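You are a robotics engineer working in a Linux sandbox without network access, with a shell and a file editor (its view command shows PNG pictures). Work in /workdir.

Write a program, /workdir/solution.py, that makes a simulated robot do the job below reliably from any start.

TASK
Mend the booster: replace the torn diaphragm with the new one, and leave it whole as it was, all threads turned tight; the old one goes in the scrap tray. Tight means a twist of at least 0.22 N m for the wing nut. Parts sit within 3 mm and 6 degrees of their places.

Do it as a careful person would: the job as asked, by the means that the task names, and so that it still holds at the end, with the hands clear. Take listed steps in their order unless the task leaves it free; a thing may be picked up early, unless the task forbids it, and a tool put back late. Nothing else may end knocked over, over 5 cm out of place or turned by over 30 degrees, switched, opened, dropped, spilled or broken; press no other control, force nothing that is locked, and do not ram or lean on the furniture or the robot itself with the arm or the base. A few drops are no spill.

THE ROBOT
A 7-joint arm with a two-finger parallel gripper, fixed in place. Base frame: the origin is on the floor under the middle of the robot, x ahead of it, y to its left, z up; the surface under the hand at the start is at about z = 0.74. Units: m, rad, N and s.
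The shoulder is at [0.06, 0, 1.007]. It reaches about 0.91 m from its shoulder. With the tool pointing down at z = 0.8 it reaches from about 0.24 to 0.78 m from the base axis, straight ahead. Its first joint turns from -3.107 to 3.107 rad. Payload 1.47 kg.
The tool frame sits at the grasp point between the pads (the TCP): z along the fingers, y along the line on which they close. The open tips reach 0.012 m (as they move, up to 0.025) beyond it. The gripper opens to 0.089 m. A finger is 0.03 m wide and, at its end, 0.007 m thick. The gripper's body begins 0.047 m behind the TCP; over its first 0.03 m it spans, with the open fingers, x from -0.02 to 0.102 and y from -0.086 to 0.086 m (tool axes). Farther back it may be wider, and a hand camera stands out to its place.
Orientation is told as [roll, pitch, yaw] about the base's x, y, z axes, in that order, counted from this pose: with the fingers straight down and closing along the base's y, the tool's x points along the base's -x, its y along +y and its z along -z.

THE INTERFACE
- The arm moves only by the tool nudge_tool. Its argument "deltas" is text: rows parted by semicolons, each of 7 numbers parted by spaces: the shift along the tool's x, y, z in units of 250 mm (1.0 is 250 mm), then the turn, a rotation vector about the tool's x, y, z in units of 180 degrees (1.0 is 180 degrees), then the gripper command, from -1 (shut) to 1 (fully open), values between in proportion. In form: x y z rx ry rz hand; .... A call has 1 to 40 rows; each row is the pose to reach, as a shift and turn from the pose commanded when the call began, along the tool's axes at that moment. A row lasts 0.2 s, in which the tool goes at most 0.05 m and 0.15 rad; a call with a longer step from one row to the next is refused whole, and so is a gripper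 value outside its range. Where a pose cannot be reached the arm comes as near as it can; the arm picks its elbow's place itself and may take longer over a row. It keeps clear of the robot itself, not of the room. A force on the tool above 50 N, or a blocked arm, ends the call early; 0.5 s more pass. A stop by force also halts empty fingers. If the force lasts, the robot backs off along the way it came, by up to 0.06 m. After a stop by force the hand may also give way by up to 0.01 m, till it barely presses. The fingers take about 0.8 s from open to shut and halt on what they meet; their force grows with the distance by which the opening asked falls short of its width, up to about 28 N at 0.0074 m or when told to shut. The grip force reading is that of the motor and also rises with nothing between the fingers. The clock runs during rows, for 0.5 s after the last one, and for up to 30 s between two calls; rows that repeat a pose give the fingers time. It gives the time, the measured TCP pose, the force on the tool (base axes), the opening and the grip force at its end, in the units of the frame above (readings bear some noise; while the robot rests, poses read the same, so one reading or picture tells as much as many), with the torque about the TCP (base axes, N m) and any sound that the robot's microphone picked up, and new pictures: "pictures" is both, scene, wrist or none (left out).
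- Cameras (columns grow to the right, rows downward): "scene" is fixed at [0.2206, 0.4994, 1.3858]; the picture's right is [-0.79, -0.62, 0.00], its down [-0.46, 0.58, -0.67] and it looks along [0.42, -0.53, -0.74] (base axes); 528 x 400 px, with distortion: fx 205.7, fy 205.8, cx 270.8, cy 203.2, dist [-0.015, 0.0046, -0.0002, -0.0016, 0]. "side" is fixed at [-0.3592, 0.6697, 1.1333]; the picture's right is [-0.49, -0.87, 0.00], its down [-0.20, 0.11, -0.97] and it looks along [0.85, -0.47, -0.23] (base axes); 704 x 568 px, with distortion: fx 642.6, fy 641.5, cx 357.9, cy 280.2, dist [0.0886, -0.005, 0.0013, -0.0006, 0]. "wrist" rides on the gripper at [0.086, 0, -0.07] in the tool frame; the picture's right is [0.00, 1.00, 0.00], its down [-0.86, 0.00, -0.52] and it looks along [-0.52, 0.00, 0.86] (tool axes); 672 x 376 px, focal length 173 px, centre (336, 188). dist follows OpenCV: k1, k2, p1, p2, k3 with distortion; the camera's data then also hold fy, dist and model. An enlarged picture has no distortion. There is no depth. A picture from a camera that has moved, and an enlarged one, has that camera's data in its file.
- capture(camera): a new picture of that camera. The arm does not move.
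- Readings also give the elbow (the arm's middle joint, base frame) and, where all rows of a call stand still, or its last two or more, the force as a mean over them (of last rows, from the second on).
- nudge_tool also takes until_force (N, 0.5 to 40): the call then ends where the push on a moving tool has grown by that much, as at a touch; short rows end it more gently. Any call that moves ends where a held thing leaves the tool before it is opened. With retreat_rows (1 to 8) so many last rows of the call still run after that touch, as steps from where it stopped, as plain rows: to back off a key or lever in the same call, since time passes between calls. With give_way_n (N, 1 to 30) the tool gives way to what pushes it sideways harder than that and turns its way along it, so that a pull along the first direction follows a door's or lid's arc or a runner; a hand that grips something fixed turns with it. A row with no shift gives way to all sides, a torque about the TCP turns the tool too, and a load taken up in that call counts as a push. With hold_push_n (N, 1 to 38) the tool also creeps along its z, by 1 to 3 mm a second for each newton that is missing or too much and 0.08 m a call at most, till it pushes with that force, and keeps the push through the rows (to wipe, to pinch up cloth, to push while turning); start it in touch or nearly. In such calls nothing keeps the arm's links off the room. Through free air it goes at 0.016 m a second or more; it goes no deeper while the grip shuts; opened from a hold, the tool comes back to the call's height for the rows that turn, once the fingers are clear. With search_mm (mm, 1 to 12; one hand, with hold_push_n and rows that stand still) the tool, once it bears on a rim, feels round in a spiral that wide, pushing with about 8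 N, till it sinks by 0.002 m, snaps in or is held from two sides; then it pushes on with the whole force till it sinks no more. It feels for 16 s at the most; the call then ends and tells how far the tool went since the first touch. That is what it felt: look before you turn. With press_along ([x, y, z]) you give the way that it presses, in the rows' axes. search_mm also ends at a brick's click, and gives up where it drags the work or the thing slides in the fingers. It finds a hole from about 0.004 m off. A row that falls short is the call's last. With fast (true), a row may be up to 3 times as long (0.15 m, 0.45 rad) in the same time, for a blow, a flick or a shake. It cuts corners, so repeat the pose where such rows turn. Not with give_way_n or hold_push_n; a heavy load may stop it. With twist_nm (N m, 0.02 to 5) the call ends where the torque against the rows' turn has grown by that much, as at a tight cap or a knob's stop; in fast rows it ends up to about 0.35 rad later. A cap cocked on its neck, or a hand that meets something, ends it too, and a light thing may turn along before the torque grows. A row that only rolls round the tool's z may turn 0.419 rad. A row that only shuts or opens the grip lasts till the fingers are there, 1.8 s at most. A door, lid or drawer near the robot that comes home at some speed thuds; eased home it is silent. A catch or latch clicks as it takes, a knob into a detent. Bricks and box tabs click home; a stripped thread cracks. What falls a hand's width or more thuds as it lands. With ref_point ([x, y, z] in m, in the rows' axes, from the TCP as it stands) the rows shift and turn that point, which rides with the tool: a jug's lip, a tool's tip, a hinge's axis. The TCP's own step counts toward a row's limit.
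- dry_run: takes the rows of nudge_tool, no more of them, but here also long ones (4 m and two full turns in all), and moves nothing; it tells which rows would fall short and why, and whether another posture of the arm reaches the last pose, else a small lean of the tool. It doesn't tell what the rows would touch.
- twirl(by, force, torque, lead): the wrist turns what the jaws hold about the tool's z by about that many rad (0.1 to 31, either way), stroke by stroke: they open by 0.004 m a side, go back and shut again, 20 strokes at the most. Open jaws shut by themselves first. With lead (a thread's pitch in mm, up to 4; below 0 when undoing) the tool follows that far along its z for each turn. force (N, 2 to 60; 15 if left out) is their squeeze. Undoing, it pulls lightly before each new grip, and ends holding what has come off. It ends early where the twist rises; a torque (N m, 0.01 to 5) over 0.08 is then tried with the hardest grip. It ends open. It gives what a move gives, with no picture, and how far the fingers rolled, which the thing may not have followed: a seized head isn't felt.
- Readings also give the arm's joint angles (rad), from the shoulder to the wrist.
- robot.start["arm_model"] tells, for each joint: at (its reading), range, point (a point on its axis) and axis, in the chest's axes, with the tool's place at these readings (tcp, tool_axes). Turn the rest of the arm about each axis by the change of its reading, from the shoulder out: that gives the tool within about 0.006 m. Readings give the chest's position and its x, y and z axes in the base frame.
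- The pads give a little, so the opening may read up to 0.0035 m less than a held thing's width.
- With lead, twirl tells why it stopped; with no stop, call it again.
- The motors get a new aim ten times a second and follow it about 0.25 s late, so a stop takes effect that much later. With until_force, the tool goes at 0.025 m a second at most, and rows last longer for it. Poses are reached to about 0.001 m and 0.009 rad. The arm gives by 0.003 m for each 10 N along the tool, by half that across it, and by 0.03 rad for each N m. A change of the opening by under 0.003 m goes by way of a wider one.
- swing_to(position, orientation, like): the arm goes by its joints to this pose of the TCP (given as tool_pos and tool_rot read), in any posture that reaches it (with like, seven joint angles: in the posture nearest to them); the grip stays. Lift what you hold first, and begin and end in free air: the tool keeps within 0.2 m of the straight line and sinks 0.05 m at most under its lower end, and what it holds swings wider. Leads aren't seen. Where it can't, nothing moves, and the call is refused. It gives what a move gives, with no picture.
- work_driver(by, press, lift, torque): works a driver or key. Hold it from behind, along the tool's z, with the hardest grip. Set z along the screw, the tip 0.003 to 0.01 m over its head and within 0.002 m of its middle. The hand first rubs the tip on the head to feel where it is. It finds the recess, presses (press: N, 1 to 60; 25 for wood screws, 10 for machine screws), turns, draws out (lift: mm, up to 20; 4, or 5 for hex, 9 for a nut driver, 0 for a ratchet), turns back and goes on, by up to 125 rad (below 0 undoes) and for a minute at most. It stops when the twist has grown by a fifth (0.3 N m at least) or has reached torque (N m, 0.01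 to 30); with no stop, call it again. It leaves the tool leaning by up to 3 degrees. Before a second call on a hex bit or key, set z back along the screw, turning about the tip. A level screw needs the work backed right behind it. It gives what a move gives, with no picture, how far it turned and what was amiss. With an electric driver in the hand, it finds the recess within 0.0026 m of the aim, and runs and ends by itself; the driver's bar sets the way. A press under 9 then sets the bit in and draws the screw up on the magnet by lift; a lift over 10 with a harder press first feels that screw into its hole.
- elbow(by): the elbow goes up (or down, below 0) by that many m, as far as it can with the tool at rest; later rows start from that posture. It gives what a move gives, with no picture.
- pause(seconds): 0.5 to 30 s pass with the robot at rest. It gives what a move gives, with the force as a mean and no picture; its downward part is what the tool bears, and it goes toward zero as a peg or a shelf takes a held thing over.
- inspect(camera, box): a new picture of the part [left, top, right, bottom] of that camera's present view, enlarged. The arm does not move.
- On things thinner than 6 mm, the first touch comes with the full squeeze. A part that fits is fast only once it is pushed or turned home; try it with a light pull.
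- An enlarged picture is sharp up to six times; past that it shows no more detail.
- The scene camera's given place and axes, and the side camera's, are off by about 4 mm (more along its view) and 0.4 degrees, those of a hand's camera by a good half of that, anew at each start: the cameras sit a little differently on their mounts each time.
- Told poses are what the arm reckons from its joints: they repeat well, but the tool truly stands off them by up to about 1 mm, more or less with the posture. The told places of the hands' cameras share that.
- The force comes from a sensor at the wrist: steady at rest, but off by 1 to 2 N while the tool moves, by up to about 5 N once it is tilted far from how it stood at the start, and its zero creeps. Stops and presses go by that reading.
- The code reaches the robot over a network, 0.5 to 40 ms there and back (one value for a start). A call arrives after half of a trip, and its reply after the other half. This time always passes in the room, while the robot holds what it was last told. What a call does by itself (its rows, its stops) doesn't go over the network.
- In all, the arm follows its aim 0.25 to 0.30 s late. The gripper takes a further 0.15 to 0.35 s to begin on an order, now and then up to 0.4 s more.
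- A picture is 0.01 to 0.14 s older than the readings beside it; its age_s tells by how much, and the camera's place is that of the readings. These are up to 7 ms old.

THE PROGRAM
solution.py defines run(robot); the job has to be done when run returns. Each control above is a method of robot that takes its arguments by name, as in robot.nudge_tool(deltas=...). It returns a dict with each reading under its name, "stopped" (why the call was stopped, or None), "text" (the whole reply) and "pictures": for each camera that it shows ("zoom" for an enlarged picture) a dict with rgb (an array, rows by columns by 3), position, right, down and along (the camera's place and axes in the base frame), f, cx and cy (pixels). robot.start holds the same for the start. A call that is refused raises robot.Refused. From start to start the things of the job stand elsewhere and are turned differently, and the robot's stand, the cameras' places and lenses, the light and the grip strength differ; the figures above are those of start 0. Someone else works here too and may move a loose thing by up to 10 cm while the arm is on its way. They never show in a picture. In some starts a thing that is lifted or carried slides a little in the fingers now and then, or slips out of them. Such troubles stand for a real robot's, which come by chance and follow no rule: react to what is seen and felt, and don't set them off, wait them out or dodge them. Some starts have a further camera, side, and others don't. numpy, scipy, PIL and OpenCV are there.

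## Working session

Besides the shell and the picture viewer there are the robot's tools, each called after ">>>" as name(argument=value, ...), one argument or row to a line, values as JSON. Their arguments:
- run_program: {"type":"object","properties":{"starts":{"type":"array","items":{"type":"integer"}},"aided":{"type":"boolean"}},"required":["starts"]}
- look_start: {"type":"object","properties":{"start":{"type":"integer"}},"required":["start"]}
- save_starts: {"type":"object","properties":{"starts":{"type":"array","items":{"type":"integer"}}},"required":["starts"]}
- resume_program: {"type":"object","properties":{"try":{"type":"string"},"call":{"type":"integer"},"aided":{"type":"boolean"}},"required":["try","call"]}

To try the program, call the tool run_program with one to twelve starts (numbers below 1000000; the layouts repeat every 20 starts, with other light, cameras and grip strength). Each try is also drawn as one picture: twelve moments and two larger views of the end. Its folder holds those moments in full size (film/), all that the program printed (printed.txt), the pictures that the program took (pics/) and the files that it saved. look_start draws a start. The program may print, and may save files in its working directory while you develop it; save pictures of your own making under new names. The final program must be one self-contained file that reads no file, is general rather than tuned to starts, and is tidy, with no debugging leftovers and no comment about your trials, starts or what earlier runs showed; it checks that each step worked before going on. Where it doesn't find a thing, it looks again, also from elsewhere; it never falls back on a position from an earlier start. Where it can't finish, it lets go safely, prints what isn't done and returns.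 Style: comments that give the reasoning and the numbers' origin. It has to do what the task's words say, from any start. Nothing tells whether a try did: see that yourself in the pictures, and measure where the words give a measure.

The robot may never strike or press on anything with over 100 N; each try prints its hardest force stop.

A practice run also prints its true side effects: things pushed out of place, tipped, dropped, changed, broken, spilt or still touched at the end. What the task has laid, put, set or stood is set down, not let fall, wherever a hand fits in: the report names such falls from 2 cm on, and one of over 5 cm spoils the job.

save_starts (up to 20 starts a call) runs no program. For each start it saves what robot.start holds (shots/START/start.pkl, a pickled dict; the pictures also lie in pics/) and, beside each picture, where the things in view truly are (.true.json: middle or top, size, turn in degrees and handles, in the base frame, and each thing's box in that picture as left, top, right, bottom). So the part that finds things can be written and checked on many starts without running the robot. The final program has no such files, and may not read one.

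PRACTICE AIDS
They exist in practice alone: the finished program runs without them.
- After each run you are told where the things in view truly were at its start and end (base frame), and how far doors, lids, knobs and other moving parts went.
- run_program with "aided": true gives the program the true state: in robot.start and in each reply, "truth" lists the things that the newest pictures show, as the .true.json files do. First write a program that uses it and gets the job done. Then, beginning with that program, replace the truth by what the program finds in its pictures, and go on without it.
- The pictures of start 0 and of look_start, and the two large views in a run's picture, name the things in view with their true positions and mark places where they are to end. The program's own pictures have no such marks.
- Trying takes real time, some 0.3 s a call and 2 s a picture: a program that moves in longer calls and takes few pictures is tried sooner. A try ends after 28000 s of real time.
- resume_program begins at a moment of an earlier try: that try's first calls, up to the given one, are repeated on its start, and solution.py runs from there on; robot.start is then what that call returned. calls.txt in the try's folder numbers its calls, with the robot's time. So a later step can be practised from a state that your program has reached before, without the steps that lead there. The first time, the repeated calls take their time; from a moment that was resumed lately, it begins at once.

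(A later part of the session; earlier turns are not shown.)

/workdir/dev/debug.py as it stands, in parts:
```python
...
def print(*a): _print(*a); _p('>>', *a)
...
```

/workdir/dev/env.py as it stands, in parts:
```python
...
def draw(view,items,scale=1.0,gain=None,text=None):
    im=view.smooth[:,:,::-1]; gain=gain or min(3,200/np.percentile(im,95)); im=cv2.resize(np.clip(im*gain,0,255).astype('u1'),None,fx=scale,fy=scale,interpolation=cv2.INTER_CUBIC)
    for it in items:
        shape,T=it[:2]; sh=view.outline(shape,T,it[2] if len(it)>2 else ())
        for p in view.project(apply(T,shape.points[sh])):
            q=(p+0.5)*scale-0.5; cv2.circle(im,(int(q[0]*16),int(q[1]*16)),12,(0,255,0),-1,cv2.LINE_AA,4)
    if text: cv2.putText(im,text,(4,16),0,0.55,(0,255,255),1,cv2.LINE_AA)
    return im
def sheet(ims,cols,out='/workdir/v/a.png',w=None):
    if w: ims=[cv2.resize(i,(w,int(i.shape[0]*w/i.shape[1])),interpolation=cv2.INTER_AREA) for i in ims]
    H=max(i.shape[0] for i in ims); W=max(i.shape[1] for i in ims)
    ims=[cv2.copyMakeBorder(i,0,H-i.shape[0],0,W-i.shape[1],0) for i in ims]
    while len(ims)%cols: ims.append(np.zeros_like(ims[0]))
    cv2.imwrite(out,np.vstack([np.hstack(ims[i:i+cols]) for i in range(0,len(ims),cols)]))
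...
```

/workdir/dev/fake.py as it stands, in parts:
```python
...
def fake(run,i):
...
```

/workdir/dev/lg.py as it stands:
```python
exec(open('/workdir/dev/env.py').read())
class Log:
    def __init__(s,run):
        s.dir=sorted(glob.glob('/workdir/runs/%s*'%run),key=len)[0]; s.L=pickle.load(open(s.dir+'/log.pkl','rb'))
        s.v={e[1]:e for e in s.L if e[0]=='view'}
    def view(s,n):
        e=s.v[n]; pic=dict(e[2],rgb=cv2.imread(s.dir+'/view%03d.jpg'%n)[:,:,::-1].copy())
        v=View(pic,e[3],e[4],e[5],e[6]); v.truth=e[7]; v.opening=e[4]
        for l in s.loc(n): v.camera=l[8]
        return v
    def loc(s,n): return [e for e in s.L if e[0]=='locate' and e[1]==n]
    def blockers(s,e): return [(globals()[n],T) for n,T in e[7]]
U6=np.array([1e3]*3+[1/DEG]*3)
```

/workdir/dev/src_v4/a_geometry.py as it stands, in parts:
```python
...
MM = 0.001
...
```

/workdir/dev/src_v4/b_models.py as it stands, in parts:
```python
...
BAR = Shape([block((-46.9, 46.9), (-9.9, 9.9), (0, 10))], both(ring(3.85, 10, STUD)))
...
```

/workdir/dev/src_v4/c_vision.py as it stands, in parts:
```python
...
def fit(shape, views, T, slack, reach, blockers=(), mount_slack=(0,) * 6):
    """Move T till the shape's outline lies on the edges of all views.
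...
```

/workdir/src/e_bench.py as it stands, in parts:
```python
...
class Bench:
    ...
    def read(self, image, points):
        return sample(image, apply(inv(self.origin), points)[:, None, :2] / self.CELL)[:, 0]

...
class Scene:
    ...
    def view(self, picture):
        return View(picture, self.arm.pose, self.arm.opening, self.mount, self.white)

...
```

View /workdir/v/a.png

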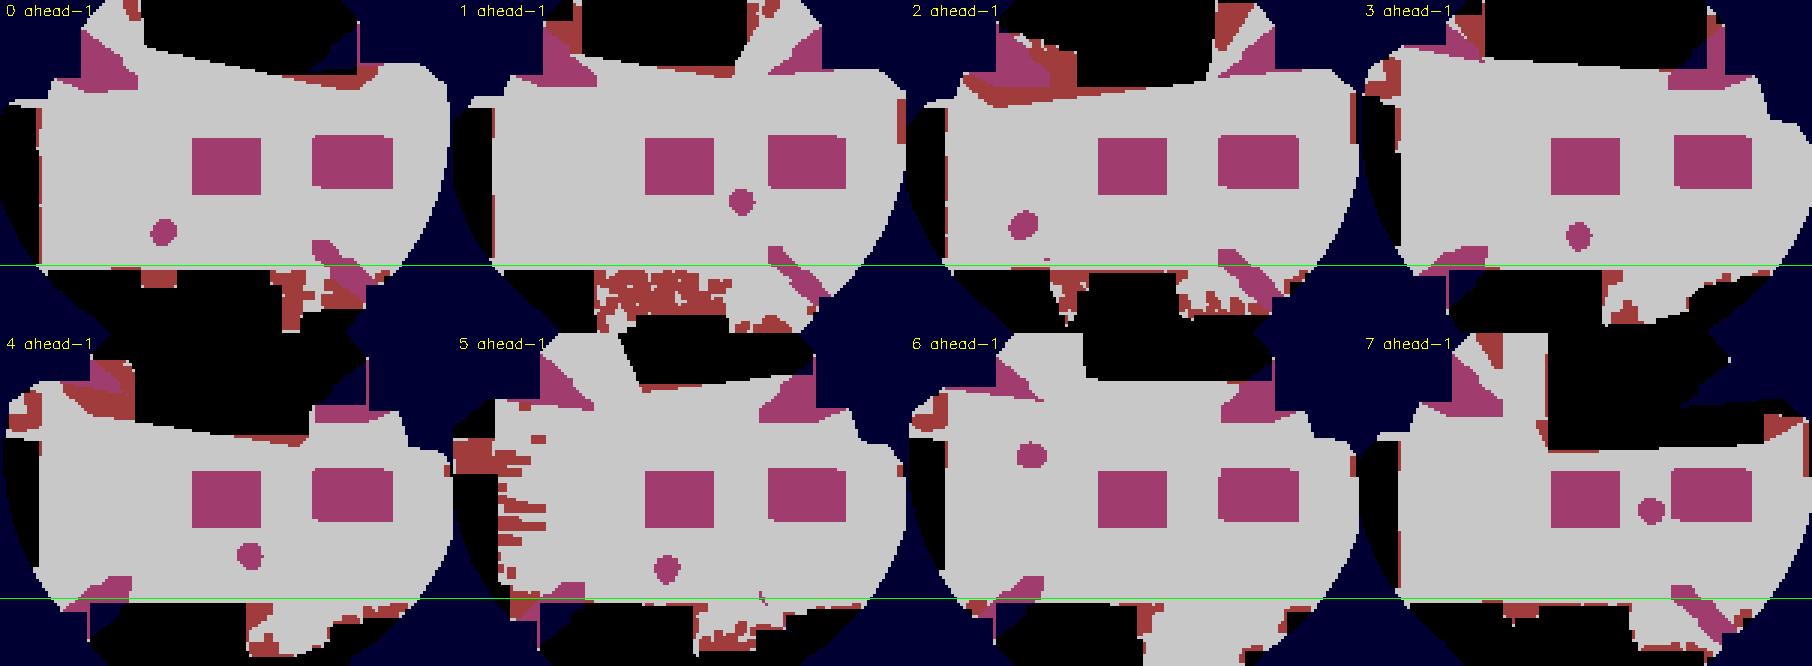

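```bash
cd /workdir && grep -n "DROP clamp" -A230 runs/028_start1/log.txt | cut -c1-190 | head -150
```

```text
166: 426.4 c192     #### DROP clamp bar from (23.9 -81.2 209.7 y-0.0 t0.1)
167- 426.4 c192 >> Could not take off the clamp bar: practice drop
168- 426.4 c192 let_go 
169- 428.9 c194 take_off clamp bar
170- 428.9 c194   find clamp bar
171- 431.7 c197       locate v30 BAR (29.4 -79.1 0.0 y-0.1 t0.0) q0.34 moved [ 5.45  2.08  0.    0.    0.   -0.02]
172- 431.7 c198         locate v31 BAR (36.4 -79.1 0.0 y-0.1 t0.0) q0.33 moved [ 10.21  -7.41   0.     0.     0.   -45.15]
173- 431.7 c198         locate v31 BAR (20.1 -57.2 9.9 y-0.1 t90.0) q0.30 moved [10.73 16.12  0.    0.    0.   44.82]
174- 431.7 c198         locate v31 BAR (37.9 -78.8 2.9 y-0.9 t39.9) q0.54 moved [  1.44   0.31  -1.1    2.51 -39.83  -0.83]
175- 431.7 c198     recognise clamp bar (24.0 -81.2 0.0 y45.1 t0.0)   ->  (37.9 -78.8 2.9 y-0.9 t39.9) mid[ 35. -79.   7.] q0.00 truth [ -17. -139.   11.] t90
176- 431.7 c199     patches v32 [(2, [126.0, -291.0]), (3, [197.0, -277.0]), (2, [114.0, -261.0]), (5, [146.0, -257.0]), (1, [177.0, -261.0]), (4, [127.0, -245.0]), (3, [67.0, -221.0]), (6, 
177- 442.0 c201         locate v33 BAR (-19.1 -139.4 0.0 y50.7 t0.0) q0.43 moved [-3.83  4.06  0.    0.    0.    5.63]
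178- 442.0 c201         locate v33 BAR (-11.6 -142.3 9.9 y-129.2 t90.0) q0.55 moved [ -1.19   1.69   0.     0.     0.   -84.27]
179- 442.0 c201         locate v33 BAR (-15.2 -137.5 2.5 y52.5 t20.3) q0.68 moved [  3.87  -1.79  -1.48 -16.36 -11.96   1.73]
180- 442.0 c201         locate v33 BAR (-11.8 -142.0 14.2 y-130.3 t93.1) q0.44 moved [ 0.2   0.38  0.01  1.36 -3.14  0.22]
181- 458.6 c203         locate v34 BAR (-15.7 -141.4 -5.4 y50.9 t14.5) q0.64 moved [-4.97  0.22 -7.34  1.96 11.04 -0.2 ]
182- 458.6 c203     recognise clamp bar (-13.5 -139.5 0.0 y45.1 t0.0)   ->  (-15.7 -142.0 -6.9 y50.8 t14.6) mid[ -17. -141.   -2.] q0.57 truth [ -17. -139.   11.] t90
183- 465.2 c205         locate v35 BAR (127.8 -195.2 0.0 y1.1 t0.0) q0.29 moved [  7.54  17.62   0.     0.     0.   -44.05]
184- 465.2 c205         locate v35 BAR (131.5 -195.3 9.9 y0.9 t90.0) q0.40 moved [ 6.54 11.36  0.    0.    0.   45.81]
185- 465.2 c205         locate v35 BAR (127.6 -195.8 3.2 y-22.4 t92.4) q0.55 moved [  0.06   7.71 -10.12  22.29  -2.51  -0.48]
186- 465.2 c205     recognise clamp bar (135.0 -213.0 0.0 y45.1 t0.0)   ->  (127.6 -195.8 3.2 y-22.4 t92.4) mid[ 128. -201.    3.] q0.00 truth [ -17. -139.   11.] t90
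187- 475.2 c207         locate v36 BAR (211.3 -214.9 0.0 y-0.2 t0.0) q0.49 moved [ 16.49 -10.76   0.     0.     0.   -45.3 ]
188- 475.2 c207         locate v36 BAR (184.8 -196.7 9.9 y1.1 t90.0) q0.34 moved [ 7.21 17.2   0.    0.    0.   45.97]
189- 475.2 c207         locate v36 BAR (199.3 -197.6 9.5 y-36.7 t93.9) q0.63 moved [-0.43 -8.48 -2.75 36.65 -4.15  0.21]
190- 475.2 c207         locate v36 BAR (222.6 -214.0 -0.8 y-0.7 t13.4) q0.59 moved [ 11.34   0.91  -4.79   4.93 -12.5   -0.53]
191- 475.2 c207     recognise clamp bar (192.0 -219.0 0.0 y45.1 t0.0)   ->  (199.3 -197.6 9.5 y-36.7 t93.9) mid[ 199. -203.    9.] q0.00 truth [ -17. -139.   11.] t90
192- 475.2 c207       locate v32 BAR (-8.5 -144.3 0.0 y52.8 t0.0) q0.31 moved [-1.49 -6.43  0.    0.    0.    7.82]
193- 475.2 c207       locate v32 BAR (179.7 6.4 0.0 y89.2 t0.0) q0.53 moved [ 1.3  -4.75  0.    0.    0.   -0.81]
194- 475.2 c207       locate v32 BAR (-23.2 -45.4 0.0 y-0.1 t0.0) q0.49 moved [ 3.16 -0.21  0.    0.    0.   -0.12]
195- 475.2 c207       locate v32 BAR (-33.2 -209.7 0.0 y-0.1 t0.0) q0.35 moved [ 0.4   0.85  0.    0.    0.   -0.1 ]
196- 475.2 c207       locate v32 BAR (-76.9 -209.6 0.0 y-0.1 t0.0) q0.36 moved [-0.2   0.94  0.    0.    0.   -0.08]
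197- 475.2 c207       locate v32 BAR (-19.9 -136.5 9.9 y50.6 t90.0) q0.76 moved [2.15 3.6  0.   0.   0.   5.57]
198- 475.2 c207       locate v32 BAR (-36.0 -57.2 9.9 y-0.0 t90.0) q0.63 moved [ 4.57  2.48  0.    0.    0.   -0.01]
199- 475.2 c207       locate v32 BAR (-84.3 -58.1 9.9 y0.0 t90.0) q0.49 moved [ 3.65 -6.73  0.    0.    0.    0.  ]
200- 475.2 c207       locate v32 BAR (18.5 -67.2 9.9 y179.8 t90.0) q0.70 moved [-4.54 -5.44  0.    0.    0.   -0.21]
201- 475.2 c207       locate v32 BAR (170.1 4.7 9.9 y91.0 t90.0) q0.55 moved [ -0.06   0.39   0.     0.     0.   -14.04]
202- 491.5 c209     patches v37 [(10, [-248.0, -215.0]), (19, [66.0, -214.0]), (12, [136.0, -213.0]), (1, [213.0, -225.0]), (1, [231.0, -225.0]), (28, [300.0, -215.0]), (3, [175.0, -209.0]),
203- 494.6 c211         locate v38 BAR (304.7 -194.9 0.0 y0.1 t0.0) q0.33 moved [ 14.02   7.31   0.     0.     0.   -45.03]
204- 494.6 c211         locate v38 BAR (299.8 -195.2 9.9 y0.1 t90.0) q0.35 moved [ 6.83  7.06  0.    0.    0.   45.  ]
205- 494.6 c211         locate v38 BAR (310.7 -194.7 3.5 y4.4 t92.0) q0.53 moved [  0.85 -11.69 -10.51  -4.43  -2.03  -0.18]
206- 494.6 c211     recognise clamp bar (300.0 -210.0 0.0 y45.1 t0.0)   ->  (310.7 -194.7 3.5 y4.4 t92.0) mid[ 311. -200.    3.] q0.00 truth [ -17. -139.   11.] t90
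207- 506.7 c214         locate v39 BAR (51.7 -214.5 0.0 y-0.1 t0.0) q0.40 moved [-15.37  11.2    0.     0.     0.   -45.18]
208- 506.7 c214         locate v39 BAR (63.5 -195.2 9.9 y0.6 t90.0) q0.41 moved [ 3.07 12.91  0.    0.    0.   45.49]
209- 506.7 c214         locate v39 BAR (75.4 -194.3 0.5 y-38.4 t92.1) q0.56 moved [  1.19  -5.73 -11.39  38.42  -2.2    0.18]
210- 506.7 c214         locate v39 BAR (34.3 -215.6 11.1 y-0.5 t31.6) q0.54 moved [-17.38  -1.16   7.11   1.63 -31.55  -0.44]
211- 521.7 c216         locate v40 BAR (34.9 -211.5 7.9 y7.3 t21.2) q0.40 moved [-1.23  4.04 -3.09 -5.65 11.31  9.48]
212- 521.7 c216     recognise clamp bar (70.5 -211.5 0.0 y45.1 t0.0)   ->  (34.7 -215.6 10.9 y-0.6 t32.2) mid[  32. -216.   15.] q0.32 truth [ -17. -139.   11.] t90
213- 527.9 c218         locate v41 BAR (-17.0 -137.2 0.0 y50.8 t0.0) q0.40 moved [7.64 6.24 0.   0.   0.   5.68]
214- 527.9 c218         locate v41 BAR (-11.7 -142.3 9.9 y-129.2 t90.0) q0.59 moved [  7.23   3.84   0.     0.     0.   -84.31]
215- 527.9 c218         locate v41 BAR (-14.3 -137.6 0.7 y52.2 t19.5) q0.68 moved [  1.45  -2.4   -3.28 -17.09  -9.45   1.4 ]
216- 527.9 c218         locate v41 BAR (-7.1 -143.3 4.5 y-142.1 t107.1) q0.70 moved [  7.31   4.38 -10.19  12.77 -17.04   1.91]
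217- 544.4 c220         locate v42 BAR (-11.2 -146.5 4.5 y-146.5 t102.3) q0.74 moved [-1.94 -4.01  1.95  4.39  4.68 -1.24]
218- 544.4 c220     recognise clamp bar (-18.0 -147.0 0.0 y45.1 t0.0)   ->  (-11.2 -146.8 3.5 y-145.9 t102.3) mid[ -15. -144.    2.] q0.45 truth [ -17. -139.   11.] t90
219- 544.4 c220       locate v37 BAR (-15.1 -149.5 0.0 y50.7 t0.0) q0.39 moved [ 0.32 -5.51  0.    0.    0.    5.66]
220- 544.4 c220       locate v37 BAR (176.2 11.4 0.0 y90.1 t0.0) q0.44 moved [-0.93 -1.21  0.    0.    0.    0.09]
221- 544.4 c220       locate v37 BAR (11.3 -187.1 0.0 y-0.2 t0.0) q0.49 moved [-5.46  1.88  0.    0.    0.   -0.21]
222- 544.4 c220       locate v37 BAR (-71.7 -76.5 0.0 y0.3 t0.0) q0.51 moved [ 4.99 -2.52  0.    0.    0.    0.27]
223- 544.4 c220       locate v37 BAR (-114.0 -76.7 0.0 y-0.0 t0.0) q0.52 moved [ 5.85 -2.7   0.    0.    0.   -0.02]
224- 544.4 c220       locate v37 BAR (168.0 10.3 9.9 y90.0 t90.0) q0.40 moved [1.93 2.06 0.   0.   0.   0.03]
225- 544.4 c220       locate v37 BAR (-20.0 -136.5 9.9 y50.7 t90.0) q0.78 moved [ 2.22 -6.52  0.    0.    0.    5.65]
226- 544.4 c220       locate v37 BAR (10.3 -179.4 9.9 y-0.1 t90.0) q0.42 moved [ 4.56  6.46  0.    0.    0.   -0.06]
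227- 544.4 c220       locate v37 BAR (-136.0 -66.8 9.9 y-0.1 t90.0) q0.45 moved [-5.05  9.02  0.    0.    0.   -0.15]
228- 544.4 c220       locate v37 BAR (-65.3 -76.9 9.9 y-179.9 t90.0) q0.41 moved [5.1  4.2  0.   0.   0.   0.14]
229- 551.9 c222     patches v43 [(19, [139.0, -283.0]), (2, [105.0, -264.0]), (2, [177.0, -258.0]), (6, [126.0, -241.0]), (1, [159.0, -243.0]), (8, [61.0, -223.0]), (2, [-36.0, -174.0]), (11
230- 558.0 c225         locate v44 BAR (124.8 -290.9 0.0 y89.9 t0.0) q0.42 moved [-15.61   5.22   0.     0.     0.    44.8 ]
231- 558.0 c225         locate v44 BAR (132.4 -296.4 9.9 y-90.2 t90.0) q0.47 moved [-17.66  -0.56   0.     0.     0.   -45.27]
232- 558.0 c225         locate v44 BAR (119.7 -292.7 -4.6 y74.8 t33.9) q0.47 moved [ -1.85   5.04  -8.58 -32.36 -10.57 -14.63]
233- 558.0 c225         locate v44 BAR (125.7 -297.9 24.0 y-100.3 t52.4) q0.59 moved [-11.62   0.29  15.39   9.81  37.55  -3.34]
234- 573.8 c227         locate v45 BAR (129.9 -306.8 22.4 y-105.2 t59.6) q0.35 moved [ 5.34 -7.78  2.36  7.04 -5.95  5.88]
235- 573.8 c227     recognise clamp bar (139.5 -283.5 0.0 y45.1 t0.0)   ->  (125.8 -297.8 24.2 y-100.1 t52.3) mid[ 122. -298.   27.] q0.39 truth [ -17. -139.   11.] t90
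236- 580.1 c229         locate v46 BAR (-17.4 -137.7 0.0 y50.9 t0.0) q0.39 moved [-9.94  4.06  0.    0.    0.    5.84]
237- 580.1 c229         locate v46 BAR (-11.4 -142.5 9.9 y-129.3 t90.0) q0.51 moved [ -9.64   1.38   0.     0.     0.   -84.37]
238- 580.1 c229         locate v46 BAR (-16.3 -137.7 5.3 y51.5 t16.5) q0.65 moved [  0.71  -0.87   1.25 -15.72  -5.06   0.51]
239- 580.1 c229         locate v46 BAR (-8.2 -143.9 7.6 y-143.4 t103.8) q0.61 moved [  5.75   3.34  -6.92  14.02 -13.73   1.68]
240- 596.5 c231         locate v47 BAR (-16.8 -141.5 -2.8 y50.4 t14.9) q0.63 moved [-3.99  0.24 -8.01  1.18  8.2  -0.01]
241- 596.5 c231     recognise clamp bar (-7.5 -133.5 0.0 y45.1 t0.0)   ->  (-16.7 -141.6 -3.4 y50.4 t14.6) mid[ -17. -141.    1.] q0.58 truth [ -17. -139.   11.] t90
242- 603.0 c233         locate v48 BAR (70.9 -215.1 0.0 y0.1 t0.0) q0.44 moved [ 12.61  -2.83   0.     0.     0.   -45.01]
243- 603.0 c233         locate v48 BAR (50.6 -196.7 9.9 y1.1 t90.0) q0.31 moved [ 7.81 20.89  0.    0.    0.   45.98]
244- 603.0 c233         locate v48 BAR (63.7 -214.9 8.4 y2.4 t39.8) q0.57 moved [-7.23  0.14  4.42  6.43 39.31  2.21]
245- 613.2 c235         locate v49 BAR (64.5 -211.3 5.8 y-6.5 t28.1) q0.26 moved [  2.53   3.28  -1.83  -7.73 -11.82 -11.18]
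246- 613.2 c235     recognise clamp bar (60.0 -222.0 0.0 y45.1 t0.0)   ->  (64.1 -215.0 8.3 y2.4 t38.5) mid[  67. -215.   12.] q0.31 truth [ -17. -139.   11.] t90
247- 613.2 c235       locate v43 BAR (-15.5 -138.0 0.0 y50.6 t0.0) q0.50 moved [-0.08  1.55  0.    0.    0.    5.58]
248- 613.2 c235       locate v43 BAR (-72.4 75.5 0.0 y0.1 t0.0) q0.36 moved [-0.46 -1.08  0.    0.    0.    0.15]
249- 613.2 c235       locate v43 BAR (-122.5 75.4 0.0 y0.2 t0.0) q0.34 moved [-0.32 -1.21  0.    0.    0.    0.2 ]
250- 613.2 c235       locate v43 BAR (-36.5 75.6 0.0 y0.1 t0.0) q0.37 moved [-0.58 -0.98  0.    0.    0.    0.13]
251- 613.2 c235       locate v43 BAR (21.4 -188.9 0.0 y-0.1 t0.0) q0.35 moved [-0.17  0.57  0.    0.    0.   -0.14]
252- 613.2 c235       locate v43 BAR (-19.4 -136.1 9.9 y50.7 t90.0) q0.74 moved [0.66 0.93 0.   0.   0.   5.68]
253- 613.2 c235       locate v43 BAR (-102.4 -68.6 9.9 y-0.0 t90.0) q0.56 moved [-6.42 -5.46  0.    0.    0.   -0.02]
254- 613.2 c235       locate v43 BAR (-88.0 -77.6 9.9 y-178.3 t90.0) q0.52 moved [ 5.38 -9.07  0.    0.    0.    1.71]
255- 613.2 c235       locate v43 BAR (-7.2 -65.5 9.9 y179.9 t90.0) q0.64 moved [ 0.55  0.03  0.    0.    0.   -0.12]
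256- 613.2 c235       locate v43 BAR (15.1 -65.6 9.9 y179.6 t90.0) q0.66 moved [-6.61 -6.46  0.    0.    0.   -0.35]
257- 621.8 c237     patches v50 [(14, [-21.0, -153.0])]
258- 621.8 c237       locate v50 BAR (-9.4 77.7 0.0 y-0.0 t0.0) q0.45 moved [ 4.93  1.12  0.    0.    0.   -0.02]
259- 621.8 c237       locate v50 BAR (-15.1 -136.9 0.0 y50.7 t0.0) q0.48 moved [1.04 2.12 0.   0.   0.   5.69]
260- 621.8 c237       locate v50 BAR (21.9 77.7 0.0 y-0.1 t0.0) q0.43 moved [-6.84  1.11  0.    0.    0.   -0.06]
261- 621.8 c237       locate v50 BAR (14.7 -187.5 0.0 y-2.1 t0.0) q0.45 moved [-6.84  1.95  0.    0.    0.   -2.06]
262- 621.8 c237       locate v50 BAR (-92.6 77.7 0.0 y0.1 t0.0) q0.46 moved [-6.34  1.05  0.    0.    0.    0.09]
263- 621.8 c237       locate v50 BAR (-20.0 -136.8 9.9 y50.7 t90.0) q0.75 moved [0.62 1.8  0.   0.   0.   5.73]
264- 621.8 c237       locate v50 BAR (-158.9 76.3 9.9 y0.1 t90.0) q0.37 moved [1.86 7.93 0.   0.   0.   0.08]
265- 621.8 c237       locate v50 BAR (-4.2 64.0 9.9 y-0.2 t90.0) q0.34 moved [-3.23 -2.94  0.    0.    0.   -0.17]
266- 621.8 c237       locate v50 BAR (151.0 75.0 9.9 y0.2 t90.0) q0.38 moved [ 0.61 -0.05  0.    0.    0.    0.18]
267- 621.8 c237       locate v50 BAR (-124.0 76.3 9.9 y0.1 t90.0) q0.35 moved [1.91 1.81 0.   0.   0.   0.09]
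268- 626.6 c239     patches v51 [(14, [-247.0, -220.0])]
269- 629.8 c241         locate v52 BAR (-260.3 -215.1 0.0 y0.1 t0.0) q0.49 moved [ -5.2   12.92   0.     0.     0.   -45.04]
270- 629.8 c241         locate v52 BAR (-250.0 -206.2 9.9 y-179.9 t90.0) q0.34 moved [  11.9    15.44    0.     -0.     -0.   -135.01]
271- 629.8 c241         locate v52 BAR (-259.8 -215.4 12.1 y177.2 t84.0) q0.71 moved [ 8.24 -9.24 -1.22  2.88  6.01 -0.18]
272- 629.8 c241         locate v52 BAR (-258.5 -213.4 -6.4 y-0.4 t10.4) q0.63 moved [  1.86   1.67 -10.37   6.04  -8.49  -0.43]
273- 648.6 c243         locate v53 BAR (-257.5 -222.6 5.7 y-179.8 t76.3) q0.57 moved [ 6.48  1.5  -4.9  -3.03  7.64 -0.22]
274- 648.6 c243     recognise clamp bar (-247.5 -220.5 0.0 y45.1 t0.0)   ->  (-257.7 -222.4 5.5 y-179.6 t76.4) mid[-258. -218.    7.] q0.26 truth [ -17. -139.   11.] t90
275- 648.6 c243       locate v51 BAR (-298.8 -213.8 0.0 y-0.2 t0.0) q0.48 moved [ 0.29 -2.79  0.    0.    0.   -0.17]
276- 648.6 c243       locate v51 BAR (-320.6 77.7 0.0 y0.1 t0.0) q0.34 moved [0.04 1.04 0.   0.   0.   0.05]
277- 648.6 c243       locate v51 BAR (-269.7 55.6 0.0 y0.1 t0.0) q0.36 moved [0.67 0.56 0.   0.   0.   0.13]
278- 648.6 c243       locate v51 BAR (-271.2 75.4 0.0 y0.1 t0.0) q0.34 moved [-0.88 -8.43  0.    0.    0.    0.14]
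279- 648.6 c243       locate v51 BAR (-199.9 75.7 0.0 y0.3 t0.0) q0.30 moved [-1.46 -8.13  0.    0.    0.    0.34]
280- 661.9 c246         locate v54 BAR (-299.1 -214.1 0.0 y0.0 t0.0) q0.39 moved [-0.33 -0.31  0.    0.    0.    0.19]
281- 661.9 c246         locate v54 BAR (-302.4 -195.3 9.9 y-0.4 t90.0) q0.37 moved [-3.64 13.45  0.    0.    0.   89.76]
282- 661.9 c246         locate v54 BAR (-302.6 -195.3 13.7 y0.4 t88.2) q0.49 moved [-0.31  0.15 -0.04 -0.4   1.76  0.37]
283- 661.9 c246         locate v54 BAR (-306.4 -212.8 -9.4 y-1.1 t20.8) q0.53 moved [ -7.24   1.29 -13.44  13.69  15.61  -1.11]
284- 685.5 c249         locate v55 BAR (-306.1 -210.1 -1.8 y1.0 t26.8) q0.50 moved [ -1.75   4.43   6.58  12.55 -11.17   5.13]
285- 685.5 c249     recognise clamp bar (-298.8 -213.8 0.0 y-0.2 t0.0)   ->  (-306.3 -212.8 -9.4 y-1.1 t20.6) mid[-305. -214.   -5.] q0.36 truth [ -17. -139.   11.] t90
286- 685.5 c249       locate v51 BAR (-304.8 -66.7 9.9 y0.2 t90.0) q0.61 moved [-4.51 -8.73  0.    0.    0.    0.17]
287- 685.5 c249       locate v51 BAR (-276.8 -66.6 9.9 y-0.0 t90.0) q0.61 moved [-4.46 -0.76  0.    0.    0.   -0.01]
288- 685.5 c249       locate v51 BAR (-183.2 -79.1 9.9 y-180.0 t90.0) q0.67 moved [ 6.9  -6.38  0.    0.    0.    0.01]
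289- 685.5 c249       locate v51 BAR (-215.1 -79.0 9.9 y179.9 t90.0) q0.68 moved [ 6.78 -2.32  0.    0.    0.   -0.09]
290- 685.5 c249       locate v51 BAR (-154.6 -79.2 9.9 y179.9 t90.0) q0.64 moved [ 7.   -6.53  0.    0.    0.   -0.09]
291- 696.2 c252     patches v56 [(3, [-27.0, -177.0]), (8, [4.0, -138.0])]
292- 699.4 c254         locate v57 BAR (-18.8 -138.5 0.0 y50.7 t0.0) q0.42 moved [-15.71  15.08   0.     0.     0.     5.55]
293- 699.4 c254         locate v57 BAR (-11.7 -142.7 9.9 y-129.4 t90.0) q0.50 moved [-14.16  12.06   0.     0.     0.   -84.52]
294- 699.4 c254         locate v57 BAR (-15.4 -139.0 -3.1 y51.6 t15.9) q0.65 moved [  1.72  -2.92  -7.09 -13.74  -8.02   0.96]
295- 699.4 c254         locate v57 BAR (-9.6 -144.0 9.0 y-132.0 t101.6) q0.71 moved [  4.55   0.79  -5.67   2.62 -11.62   0.28]
296- 719.1 c256         locate v58 BAR (-11.1 -147.6 2.1 y-117.8 t101.1) q0.71 moved [ -0.4   -6.49  -6.47 -14.5    0.51  -0.22]
297- 719.1 c256     recognise clamp bar (3.0 -138.0 0.0 y45.1 t0.0)   ->  (-7.3 -145.9 -5.3 y-137.5 t101.6) mid[ -11. -143.   -6.] q0.82 truth [ -17. -139.   11.] t90
298- 719.1 c256   pick_up_fallen clamp bar
299- 729.3 c259     settle (4.8 -119.1 54.7 y-127.8 t0.0) ->  (4.8 -118.8 54.0 y-127.7 t0.1) F[ 0.3  0.2 -0.3] Tz-0.04 w21.6 j7 0.76 el -0.01
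300- 731.0 c260     glide 0.7640 -> True (4.8 -118.3 25.5 y-127.7 t0.1) F[-0.2  0.   2.3] Tz-0.06 w21.6 j7 0.77 el -0.01
301- 733.6 c262     glide 0.7740 -> True (3.9 -118.6 34.4 y-127.7 t0.1) F[ 0.2  0.1 -0.9] Tz-0.05 w10.0 j7 0.77 el -0.01
302- 735.4 c263   turn_over clamp bar
303- 742.3 c266     settle (80.0 -140.0 59.6 y-90.0 t45.0) ->  (80.2 -139.9 59.2 y-89.9 t45.0) F[ 0.6  0.1 -0.7] Tz0.02 w10.0 j7 -0.99 el -0.04
304- 744.6 c267     touch_down 0.7789 -> False (80.0 -139.0 38.6 y-89.9 t45.0) F[ 0.7  0.2 -0.5] Tz0.04 w10.0 j7 -1.03 el -0.04
305- 750.3 c271   find clamp bar
306- 753.5 c273       locate v59 BAR (64.8 -170.5 0.0 y-92.4 t0.0) q0.36 moved [ 2.29 -5.39  0.    0.    0.    6.03]
307- 753.5 c274         locate v60 BAR (54.4 -174.8 0.0 y87.5 t0.0) q0.34 moved [-15.45   7.31   0.     0.     0.    42.44]
308- 753.5 c274         locate v60 BAR (60.3 -171.9 9.9 y-92.4 t90.0) q0.77 moved [-12.58   8.82   0.     0.     0.   -47.54]
309- 757.4 c276         locate v61 BAR (61.0 -177.9 2.8 y-93.0 t90.7) q0.90 moved [ 1.07 -5.86 -7.11  0.68 -0.7   0.16]
310- 757.4 c276     recognise clamp bar (70.5 -169.0 0.0 y45.1 t0.0)   ->  (60.9 -171.6 10.9 y-92.1 t89.5) mid[  56. -171.   11.] q0.68 truth [  55. -170.   11.] t90
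311- 757.4 c276   pick_up_fallen clamp bar
312- 766.8 c279     settle (57.1 -141.4 68.7 y-92.2 t0.0) ->  (57.5 -140.8 68.1 y-92.3 t0.0) F[ 0.4  0.3 -0.5] Tz-0.03 w21.9 j7 -0.01 el 0.00
313- 768.5 c280     glide 0.7780 -> True (57.3 -140.2 38.8 y-92.2 t0.0) F[ 0.4  0.4 -0.2] Tz-0.04 w21.9 j7 -0.02 el 0.01
314- 771.0 c282     glide 0.7880 -> True (57.3 -140.5 48.3 y-92.2 t0.1) F[ 0.3  0.2 -1. ] Tz-0.05 w10.0 j7 -0.02 el 0.00
315- 772.5 c283   turn_over clamp bar
```

```bash
cd /workdir && export OMP_NUM_THREADS=1 && cat > /tmp/b.py <<'E'
exec(open('/workdir/dev/fake.py').read())
g=Log('028_start1'); j=fake('028_start1',3)
T=[e for e in g.loc(37) if e[5]>0.77][0][4]
ims=[]
for n in (33,34,41,42,57,58):
    v=g.view(n); ims.append(draw(v,[(BAR,T)],text=str(n)))
    print(n, fit(BAR,[v],T,[1e-4]*3+[0]*3,0.6*MM)[1], fit(BAR,[v],T,[3e-3,0,3e-3,0,0.05,0],1.2*MM)[1])
sheet(ims,3,w=640)
E
python3 /tmp/b.py
```

```text
33 0.4781846963536581 0.5471786742728065
34 0.415336953361406 0.4471701983159157
41 0.48306078040026046 0.5651650142242876
42 0.45018794427731224 0.5033266978988801
57 0.4108934554638051 0.49073911216210137
58 0.4200660860192543 0.4472995216977196
```

View /workdir/v/a.png

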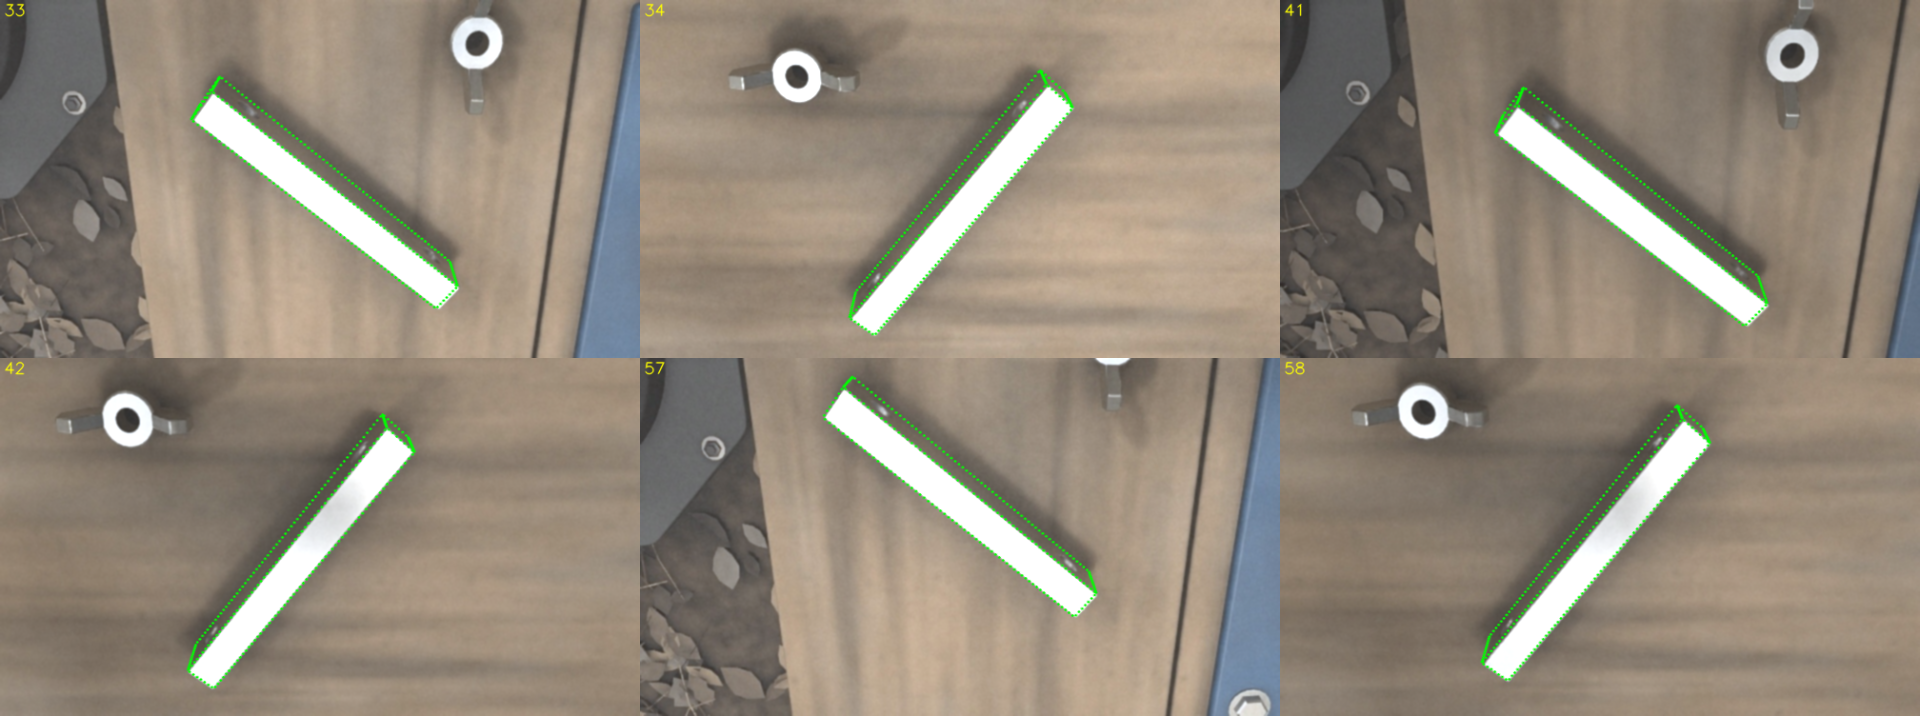

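```bash
cd /workdir && grep -n "DROP second" -A2000 runs/028_start7/log.txt | grep -v "locate\|patches\|q0.00" | cut -c1-200 | head -120
```

```text
131: 346.8 c155     #### DROP second wing nut from (41.6 -21.2 210.3 y-36.9 t0.2)
132- 346.8 c155 >> Could not take off the second wing nut: practice drop
133- 346.8 c155 let_go 
134- 349.4 c157 take_off second wing nut
135- 349.4 c157   find second wing nut
151- 372.6 c164     recognise second wing nut (36.0 0.0 146.0 y0.0 t0.0)   ->  (42.2 -16.2 157.7 y136.8 t114.9) mid[ 42.  -7. 153.] q0.30 truth [-60. -99.  11.] t0 [125.  58.   7.] t117
164- 409.2 c173     recognise second wing nut (156.0 -261.0 0.0 y45.1 t0.0)   ->  (126.5 -253.4 12.0 y141.6 t101.6) mid[ 135. -247.   10.] q0.33 truth [-60. -99.  11.] t0 [125.  58.   7.] t117
171- 418.7 c177     recognise second wing nut (130.5 55.5 0.0 y45.1 t0.0)   ->  (124.8 48.7 12.5 y-179.1 t112.2) mid[125.  59.   8.] q0.63 truth [-60. -99.  11.] t0 [125.  58.   7.] t117
172- 418.7 c177   pick_up_fallen second wing nut
173- 426.3 c181     settle (124.8 48.3 57.8 y-89.4 t0.0) ->  (124.7 47.7 57.6 y-89.3 t0.1) F[-0.1 -0.3 -0.4] Tz-0.01 w48.0 j7 0.11 el -0.07
174- 428.0 c182     glide 0.7678 -> True (124.7 48.1 27.5 y-89.3 t0.0) F[ 0.2 -0.3 -0.3] Tz0.00 w48.0 j7 0.16 el -0.08
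175- 430.6 c184     glide 0.7778 -> True (125.4 48.1 38.4 y-89.3 t0.1) F[ 0.2 -0.7 -0.3] Tz0.00 w36.0 j7 0.15 el -0.08
176- 432.2 c185   turn_over second wing nut
177- 440.9 c189     settle (60.0 -120.0 49.1 y0.0 t10.0) ->  (60.5 -119.9 48.7 y-0.2 t9.9) F[-0.1 -0.7 -0.6] Tz-0.02 w36.0 j7 -1.97 el -0.00
178- 443.2 c190     touch_down 0.7690 -> False (60.6 -119.7 27.9 y-0.2 t9.9) F[ 0.1 -0.7 -0.4] Tz-0.02 w36.0 j7 -1.94 el -0.02
179- 447.8 c193   find second wing nut
180- 455.6 c196     elbow 0.22 -> 0.04 tool moved [-0.14  0.   -0.4   2.   -0.    1.  ]
188- 460.7 c200     recognise second wing nut (56.1 -119.5 0.0 y45.1 t0.0)   ->  (58.4 -121.7 8.2 y-106.4 t91.2) mid[  48. -122.    8.] q0.69 truth [-60. -99.  11.] t0 [  48. -122.    7.] t90
189- 460.7 c200   pick_up_fallen second wing nut
190- 469.9 c205     settle (37.4 -122.5 56.3 y2.0 t0.0) ->  (37.0 -122.9 56.8 y1.9 t0.0) F[ 0.2 -0.5 -0.3] Tz0.00 w46.8 j7 -1.58 el -0.00
191- 471.9 c206     glide 0.7662 -> True (37.0 -122.5 26.4 y1.9 t0.0) F[ 0.  -0.6 -0.1] Tz0.00 w46.8 j7 -1.59 el 0.00
192- 474.6 c208 >> Could not take off the second wing nut: the part slipped out of the fingers
193- 474.6 c208 let_go 
194- 478.0 c210 take_off second wing nut
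195- 478.0 c210   find second wing nut
210- 494.7 c220     recognise second wing nut (85.5 -115.5 0.0 y45.1 t0.0)   ->  (79.4 -116.2 8.1 y91.8 t91.3) mid[  90. -119.    8.] q0.73 truth [-60. -99.  11.] t0 [  90. -119.    7.] t90
211- 494.7 c220   pick_up_fallen second wing nut
212- 504.7 c224     settle (99.5 -122.3 56.1 y163.1 t0.0) ->  (99.8 -122.7 56.6 y163.2 t0.0) F[ 0.  -0.8 -0.1] Tz0.00 w47.1 j7 1.68 el 0.00
213- 506.5 c225     glide 0.7661 -> True (99.6 -122.4 25.7 y163.2 t0.0) F[-0.5 -0.7  0. ] Tz0.00 w47.1 j7 1.75 el -0.01
214- 509.2 c227     glide 0.7761 -> True (99.5 -122.9 35.8 y163.2 t0.0) F[-0.2 -0.6 -0.4] Tz-0.01 w35.1 j7 1.72 el -0.00
215- 510.9 c228   turn_over second wing nut
216- 523.0 c233     settle (20.0 -120.0 51.0 y-30.0 t72.0) ->  (19.8 -120.5 51.2 y-30.2 t72.2) F[-1.2 -0.4 -0.1] Tz-0.16 w35.1 j7 -2.84 el -0.21
217- 525.4 c234     touch_down 0.7710 -> False (19.5 -120.5 30.0 y-30.2 t72.2) F[-1.  -0.4 -0.3] Tz-0.14 w35.1 j7 -2.88 el -0.23
218- 531.5 c237   find second wing nut
220- 534.8 c239   best_grasp second wing nut ->  None
221- 534.8 c239   drag_out second wing nut
222- 547.4 c244     touch_down 0.7885 -> True (9.0 -124.1 46.4 y-149.8 t0.1) F[ 0.2 -0.7  0.1] Tz0.00 w0.0 j7 1.13 el 0.00
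223- 555.6 c245     slide  ->  (33.2 -141.7 27.6 y-149.8 t0.1) F[-0.4 -1.5  3.1] Tz0.01 w0.0 j7 1.06 el 0.00
224- 557.2 c246   find second wing nut
232- 568.3 c252     recognise second wing nut (34.2 -132.2 0.0 y45.1 t0.0)   ->  (12.5 -116.1 8.9 y70.3 t89.5) mid[  21. -123.    9.] q0.70 truth [-60. -99.  11.] t0 [  21. -123.    7.] t90
233- 568.3 c252   pick_up_fallen second wing nut
234- 579.6 c257     settle (29.0 -129.0 57.2 y142.1 t0.0) ->  (29.4 -128.7 56.6 y141.8 t0.2) F[ 0.3 -0.7  0.1] Tz0.00 w47.1 j7 2.20 el 0.02
235- 581.6 c258     glide 0.7672 -> True (29.3 -128.6 25.5 y141.8 t0.2) F[ 0.1 -0.8 -0.2] Tz0.00 w47.1 j7 2.34 el -0.01
236- 584.3 c260     glide 0.7772 -> True (29.2 -129.0 35.7 y141.8 t0.2) F[ 0.1 -0.9 -0.3] Tz0.00 w35.1 j7 2.29 el 0.00
237- 585.9 c261   turn_over second wing nut
238- 595.4 c264       !! ['heard: thud', 'stopped in row 10: the held thing left the tool; the commanded pose is now the measured one']
239- 595.4 c264 >> Could not take off the second wing nut: the part slipped out of the fingers
240- 595.4 c264 let_go 
241- 600.3 c267 take_off second wing nut
242- 600.3 c267   find second wing nut
257- 613.4 c275     recognise second wing nut (-115.5 -94.5 0.0 y45.1 t0.0)   ->  (-109.5 -105.4 7.5 y-132.9 t89.7) mid[-115.  -96.    8.] q0.69 truth [-60. -99.  11.] t0 [-115.  -96.    7.] t90
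258- 613.4 c275   pick_up_fallen second wing nut
259- 621.4 c279     settle (-119.9 -87.1 55.8 y-60.4 t0.0) ->  (-119.6 -86.9 55.8 y-60.5 t0.3) F[-0.2 -0.8 -0.1] Tz0.00 w47.1 j7 -0.04 el -0.01
260- 623.4 c280     glide 0.7658 -> True (-119.7 -87.1 25.4 y-60.5 t0.3) F[ 0.  -0.9 -0.2] Tz0.00 w47.1 j7 -0.02 el -0.02
261- 625.9 c282     glide 0.7758 -> True (-119.8 -87.0 35.2 y-60.4 t0.2) F[ 0.  -0.7 -0.2] Tz-0.01 w35.7 j7 -0.04 el -0.01
262- 627.5 c283   turn_over second wing nut
263- 636.8 c287     settle (20.0 -120.0 51.0 y-30.0 t72.0) ->  (19.9 -119.3 50.6 y-30.0 t71.8) F[-1.1 -0.6 -0.5] Tz-0.16 w35.7 j7 -2.81 el -0.22
264- 639.2 c288     touch_down 0.7710 -> False (20.1 -119.5 29.9 y-30.1 t71.8) F[-1.  -0.7 -0.5] Tz-0.15 w35.7 j7 -2.85 el -0.23
265- 645.1 c291   find second wing nut
267- 648.3 c293   best_grasp second wing nut ->  None
268- 648.3 c293   drag_out second wing nut
269- 660.9 c298     touch_down 0.7885 -> True (9.6 -122.6 46.5 y-149.9 t0.4) F[-0.3 -0.8  0.5] Tz0.00 w0.0 j7 1.15 el 0.00
270- 669.1 c299     slide  ->  (33.5 -139.2 28.4 y-149.7 t0.2) F[-3.8  0.8  8.6] Tz0.01 w0.0 j7 1.08 el -0.00
271- 670.7 c300   find second wing nut
279- 682.9 c307     recognise second wing nut (35.1 -131.3 0.0 y45.1 t0.0)   ->  (14.4 -116.7 7.7 y74.7 t89.9) mid[  23. -123.    8.] q0.68 truth [-60. -99.  11.] t0 [  22. -123.    7.] t90
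280- 682.9 c307   pick_up_fallen second wing nut
281- 693.2 c311     settle (31.8 -128.4 56.0 y145.9 t0.0) ->  (31.3 -128.6 56.3 y145.9 t0.2) F[-0.4 -0.7 -0.3] Tz0.00 w46.8 j7 2.12 el 0.02
282- 695.0 c312     glide 0.7659 -> True (31.3 -128.1 25.7 y145.9 t0.1) F[-0.2 -0.9 -0.3] Tz0.00 w46.8 j7 2.25 el -0.01
283- 697.8 c314     glide 0.7759 -> True (31.2 -128.3 35.6 y145.9 t0.1) F[ 0.1 -0.6 -0.4] Tz-0.01 w35.7 j7 2.20 el -0.00
284- 699.6 c315   turn_over second wing nut
285- 710.7 c319     settle (20.0 -120.0 51.0 y-30.0 t72.0) ->  (19.3 -119.9 50.6 y-30.1 t72.0) F[-1.3 -0.5 -0.4] Tz-0.18 w35.7 j7 -2.84 el -0.21
286- 713.1 c320     touch_down 0.7710 -> False (19.4 -119.6 30.0 y-30.3 t72.1) F[-1.  -0.6 -0.4] Tz-0.14 w35.7 j7 -2.88 el -0.23
287- 719.3 c323   find second wing nut
289- 722.5 c325   best_grasp second wing nut ->  None
290- 722.5 c325   drag_out second wing nut
291- 735.0 c330     touch_down 0.7885 -> True (7.9 -122.8 46.2 y-150.1 t0.0) F[-0.1 -0.5  0.2] Tz0.00 w0.0 j7 1.14 el 0.00
292- 743.2 c331     slide  ->  (32.0 -139.7 28.0 y-150.0 t0.1) F[-2.4 -1.1  5.7] Tz0.03 w0.0 j7 1.08 el -0.00
293- 744.8 c332   find second wing nut
301- 756.1 c338     recognise second wing nut (33.6 -131.3 0.0 y45.1 t0.0)   ->  (13.6 -115.1 8.3 y68.3 t89.6) mid[  22. -122.    8.] q0.70 truth [-60. -99.  11.] t0 [  22. -122.    7.] t90
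302- 756.1 c338   pick_up_fallen second wing nut
303- 768.5 c344     settle (29.7 -128.6 56.7 y140.1 t0.0) ->  (30.0 -129.2 55.9 y140.1 t0.2) F[ 0.  -0.6  0.1] Tz-0.01 w47.1 j7 2.22 el 0.02
304- 770.3 c345     glide 0.7666 -> True (29.7 -128.8 26.9 y140.1 t0.1) F[ 0.  -0.7  0. ] Tz0.01 w47.1 j7 2.35 el -0.01
305- 773.0 c347     glide 0.7766 -> True (29.9 -129.1 36.9 y140.1 t0.1) F[ 0.  -0.5 -0.1] Tz0.00 w35.1 j7 2.30 el 0.00
306- 774.9 c348   turn_over second wing nut
307- 786.0 c352         !! ['heard: thud', 'stopped in row 6: the held thing left the tool; the commanded pose is now the measured one']
308- 786.0 c352 >> Could not take off the second wing nut: the part slipped out of the fingers
309- 786.0 c352 let_go 
310- 792.0 c355 take_off second wing nut
311- 792.0 c355   find second wing nut
322- 805.2 c361     recognise second wing nut (18.0 -93.0 0.0 y45.1 t0.0)   ->  (16.3 -92.6 0.0 y28.1 t0.0) mid[ 16. -93.  11.] q0.74 truth [-60. -99.  11.] t0 [ 16. -92.  11.] t0
323- 805.2 c361   best_grasp second wing nut ->  None
324- 805.2 c361   drag_out second wing nut
325- 815.9 c365     touch_down 0.7885 -> True (7.3 -97.6 46.2 y-29.9 t0.1) F[-0.6 -0.6  0.5] Tz-0.01 w0.0 j7 -0.95 el -0.00
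326- 824.0 c366     slide  ->  (4.9 -127.5 26.2 y-29.9 t0.0) F[ 0.  -0.8 -0.4] Tz0.00 w0.0 j7 -0.93 el -0.00
327- 825.8 c367   find second wing nut
335- 834.6 c372     recognise second wing nut (13.8 -122.5 0.0 y45.1 t0.0)   ->  (20.8 -98.6 8.1 y11.0 t90.9) mid[  19. -109.    8.] q0.68 truth [-60. -99.  11.] t0 [  19. -109.    7.] t90
336- 834.6 c372   pick_up_fallen second wing nut
337- 834.6 c372   drag_out second wing nut
338- 848.1 c376     touch_down 0.7828 -> False (27.7 -117.2 31.5 y-149.9 t0.3) F[-0.1 -0.5 -0.1] Tz0.00 w0.0 j7 1.12 el -0.01
339- 849.9 c377   find second wing nut
346- 861.4 c382     recognise second wing nut (19.7 -113.0 0.0 y45.1 t0.0)   ->  (22.8 -97.1 8.1 y-26.2 t90.9) mid[  21. -108.    8.] q0.73 truth [-60. -99.  11.] t0 [  22. -108.    7.] t90
347- 861.4 c382   pick_up_fallen second wing nut
348- 861.4 c382   drag_out second wing nut
349- 874.6 c386     touch_down 0.7827 -> False (30.0 -115.9 31.0 y-150.0 t0.1) F[ 0.  -0.3 -0.1] Tz-0.01 w0.0 j7 1.12 el -0.01
350- 876.4 c387   find second wing nut
357- 887.9 c392     recognise second wing nut (21.7 -111.5 0.0 y45.1 t0.0)   ->  (22.5 -96.6 8.8 y-25.4 t91.0) mid[  21. -107.    9.] q0.73 truth [-60. -99.  11.] t0 [  22. -108.    7.] t90
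358- 887.9 c392   pick_up_fallen second wing nut
359- 887.9 c392   drag_out second wing nut
360- 901.3 c396     touch_down 0.7834 -> False (29.4 -115.2 31.2 y-150.3 t0.2) F[-0.3 -0.6 -0.5] Tz0.00 w0.0 j7 1.12 el -0.01
361- 903.1 c397   find second wing nut
368- 914.5 c402     recognise second wing nut (21.5 -111.1 0.0 y45.1 t0.0)   ->  (22.4 -96.6 7.8 y-24.9 t91.1) mid[  21. -107.    8.] q0.74 truth [-60. -99.  11.] t0 [  21. -107.    7.] t90
369- 914.5 c402   pick_up_fallen second wing nut
370- 914.5 c402   drag_out second wing nut
371- 928.0 c406     touch_down 0.7824 -> False (29.8 -115.0 31.1 y-150.3 t0.2) F[-0.3 -0.5  0.7] Tz0.00 w0.0 j7 1.12 el -0.01
372- 929.8 c407   find second wing nut
379- 941.2 c412     recognise second wing nut (21.5 -111.1 0.0 y45.1 t0.0)   ->  (22.4 -96.5 8.4 y-24.8 t91.1) mid[  21. -107.    8.] q0.72 truth [-60. -99.  11.] t0 [  21. -107.    7.] t90
380- 941.2 c412   pick_up_fallen second wing nut
381- 941.2 c412   drag_out second wing nut
382- 954.5 c416     touch_down 0.7831 -> False (29.8 -115.1 31.6 y-150.1 t0.2) F[-0.3 -0.6 -0.5] Tz-0.01 w0.0 j7 1.12 el -0.00
383- 956.3 c417 >> Could not take off the second wing nut: the hand gets no proper grip on the second wing nut
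```

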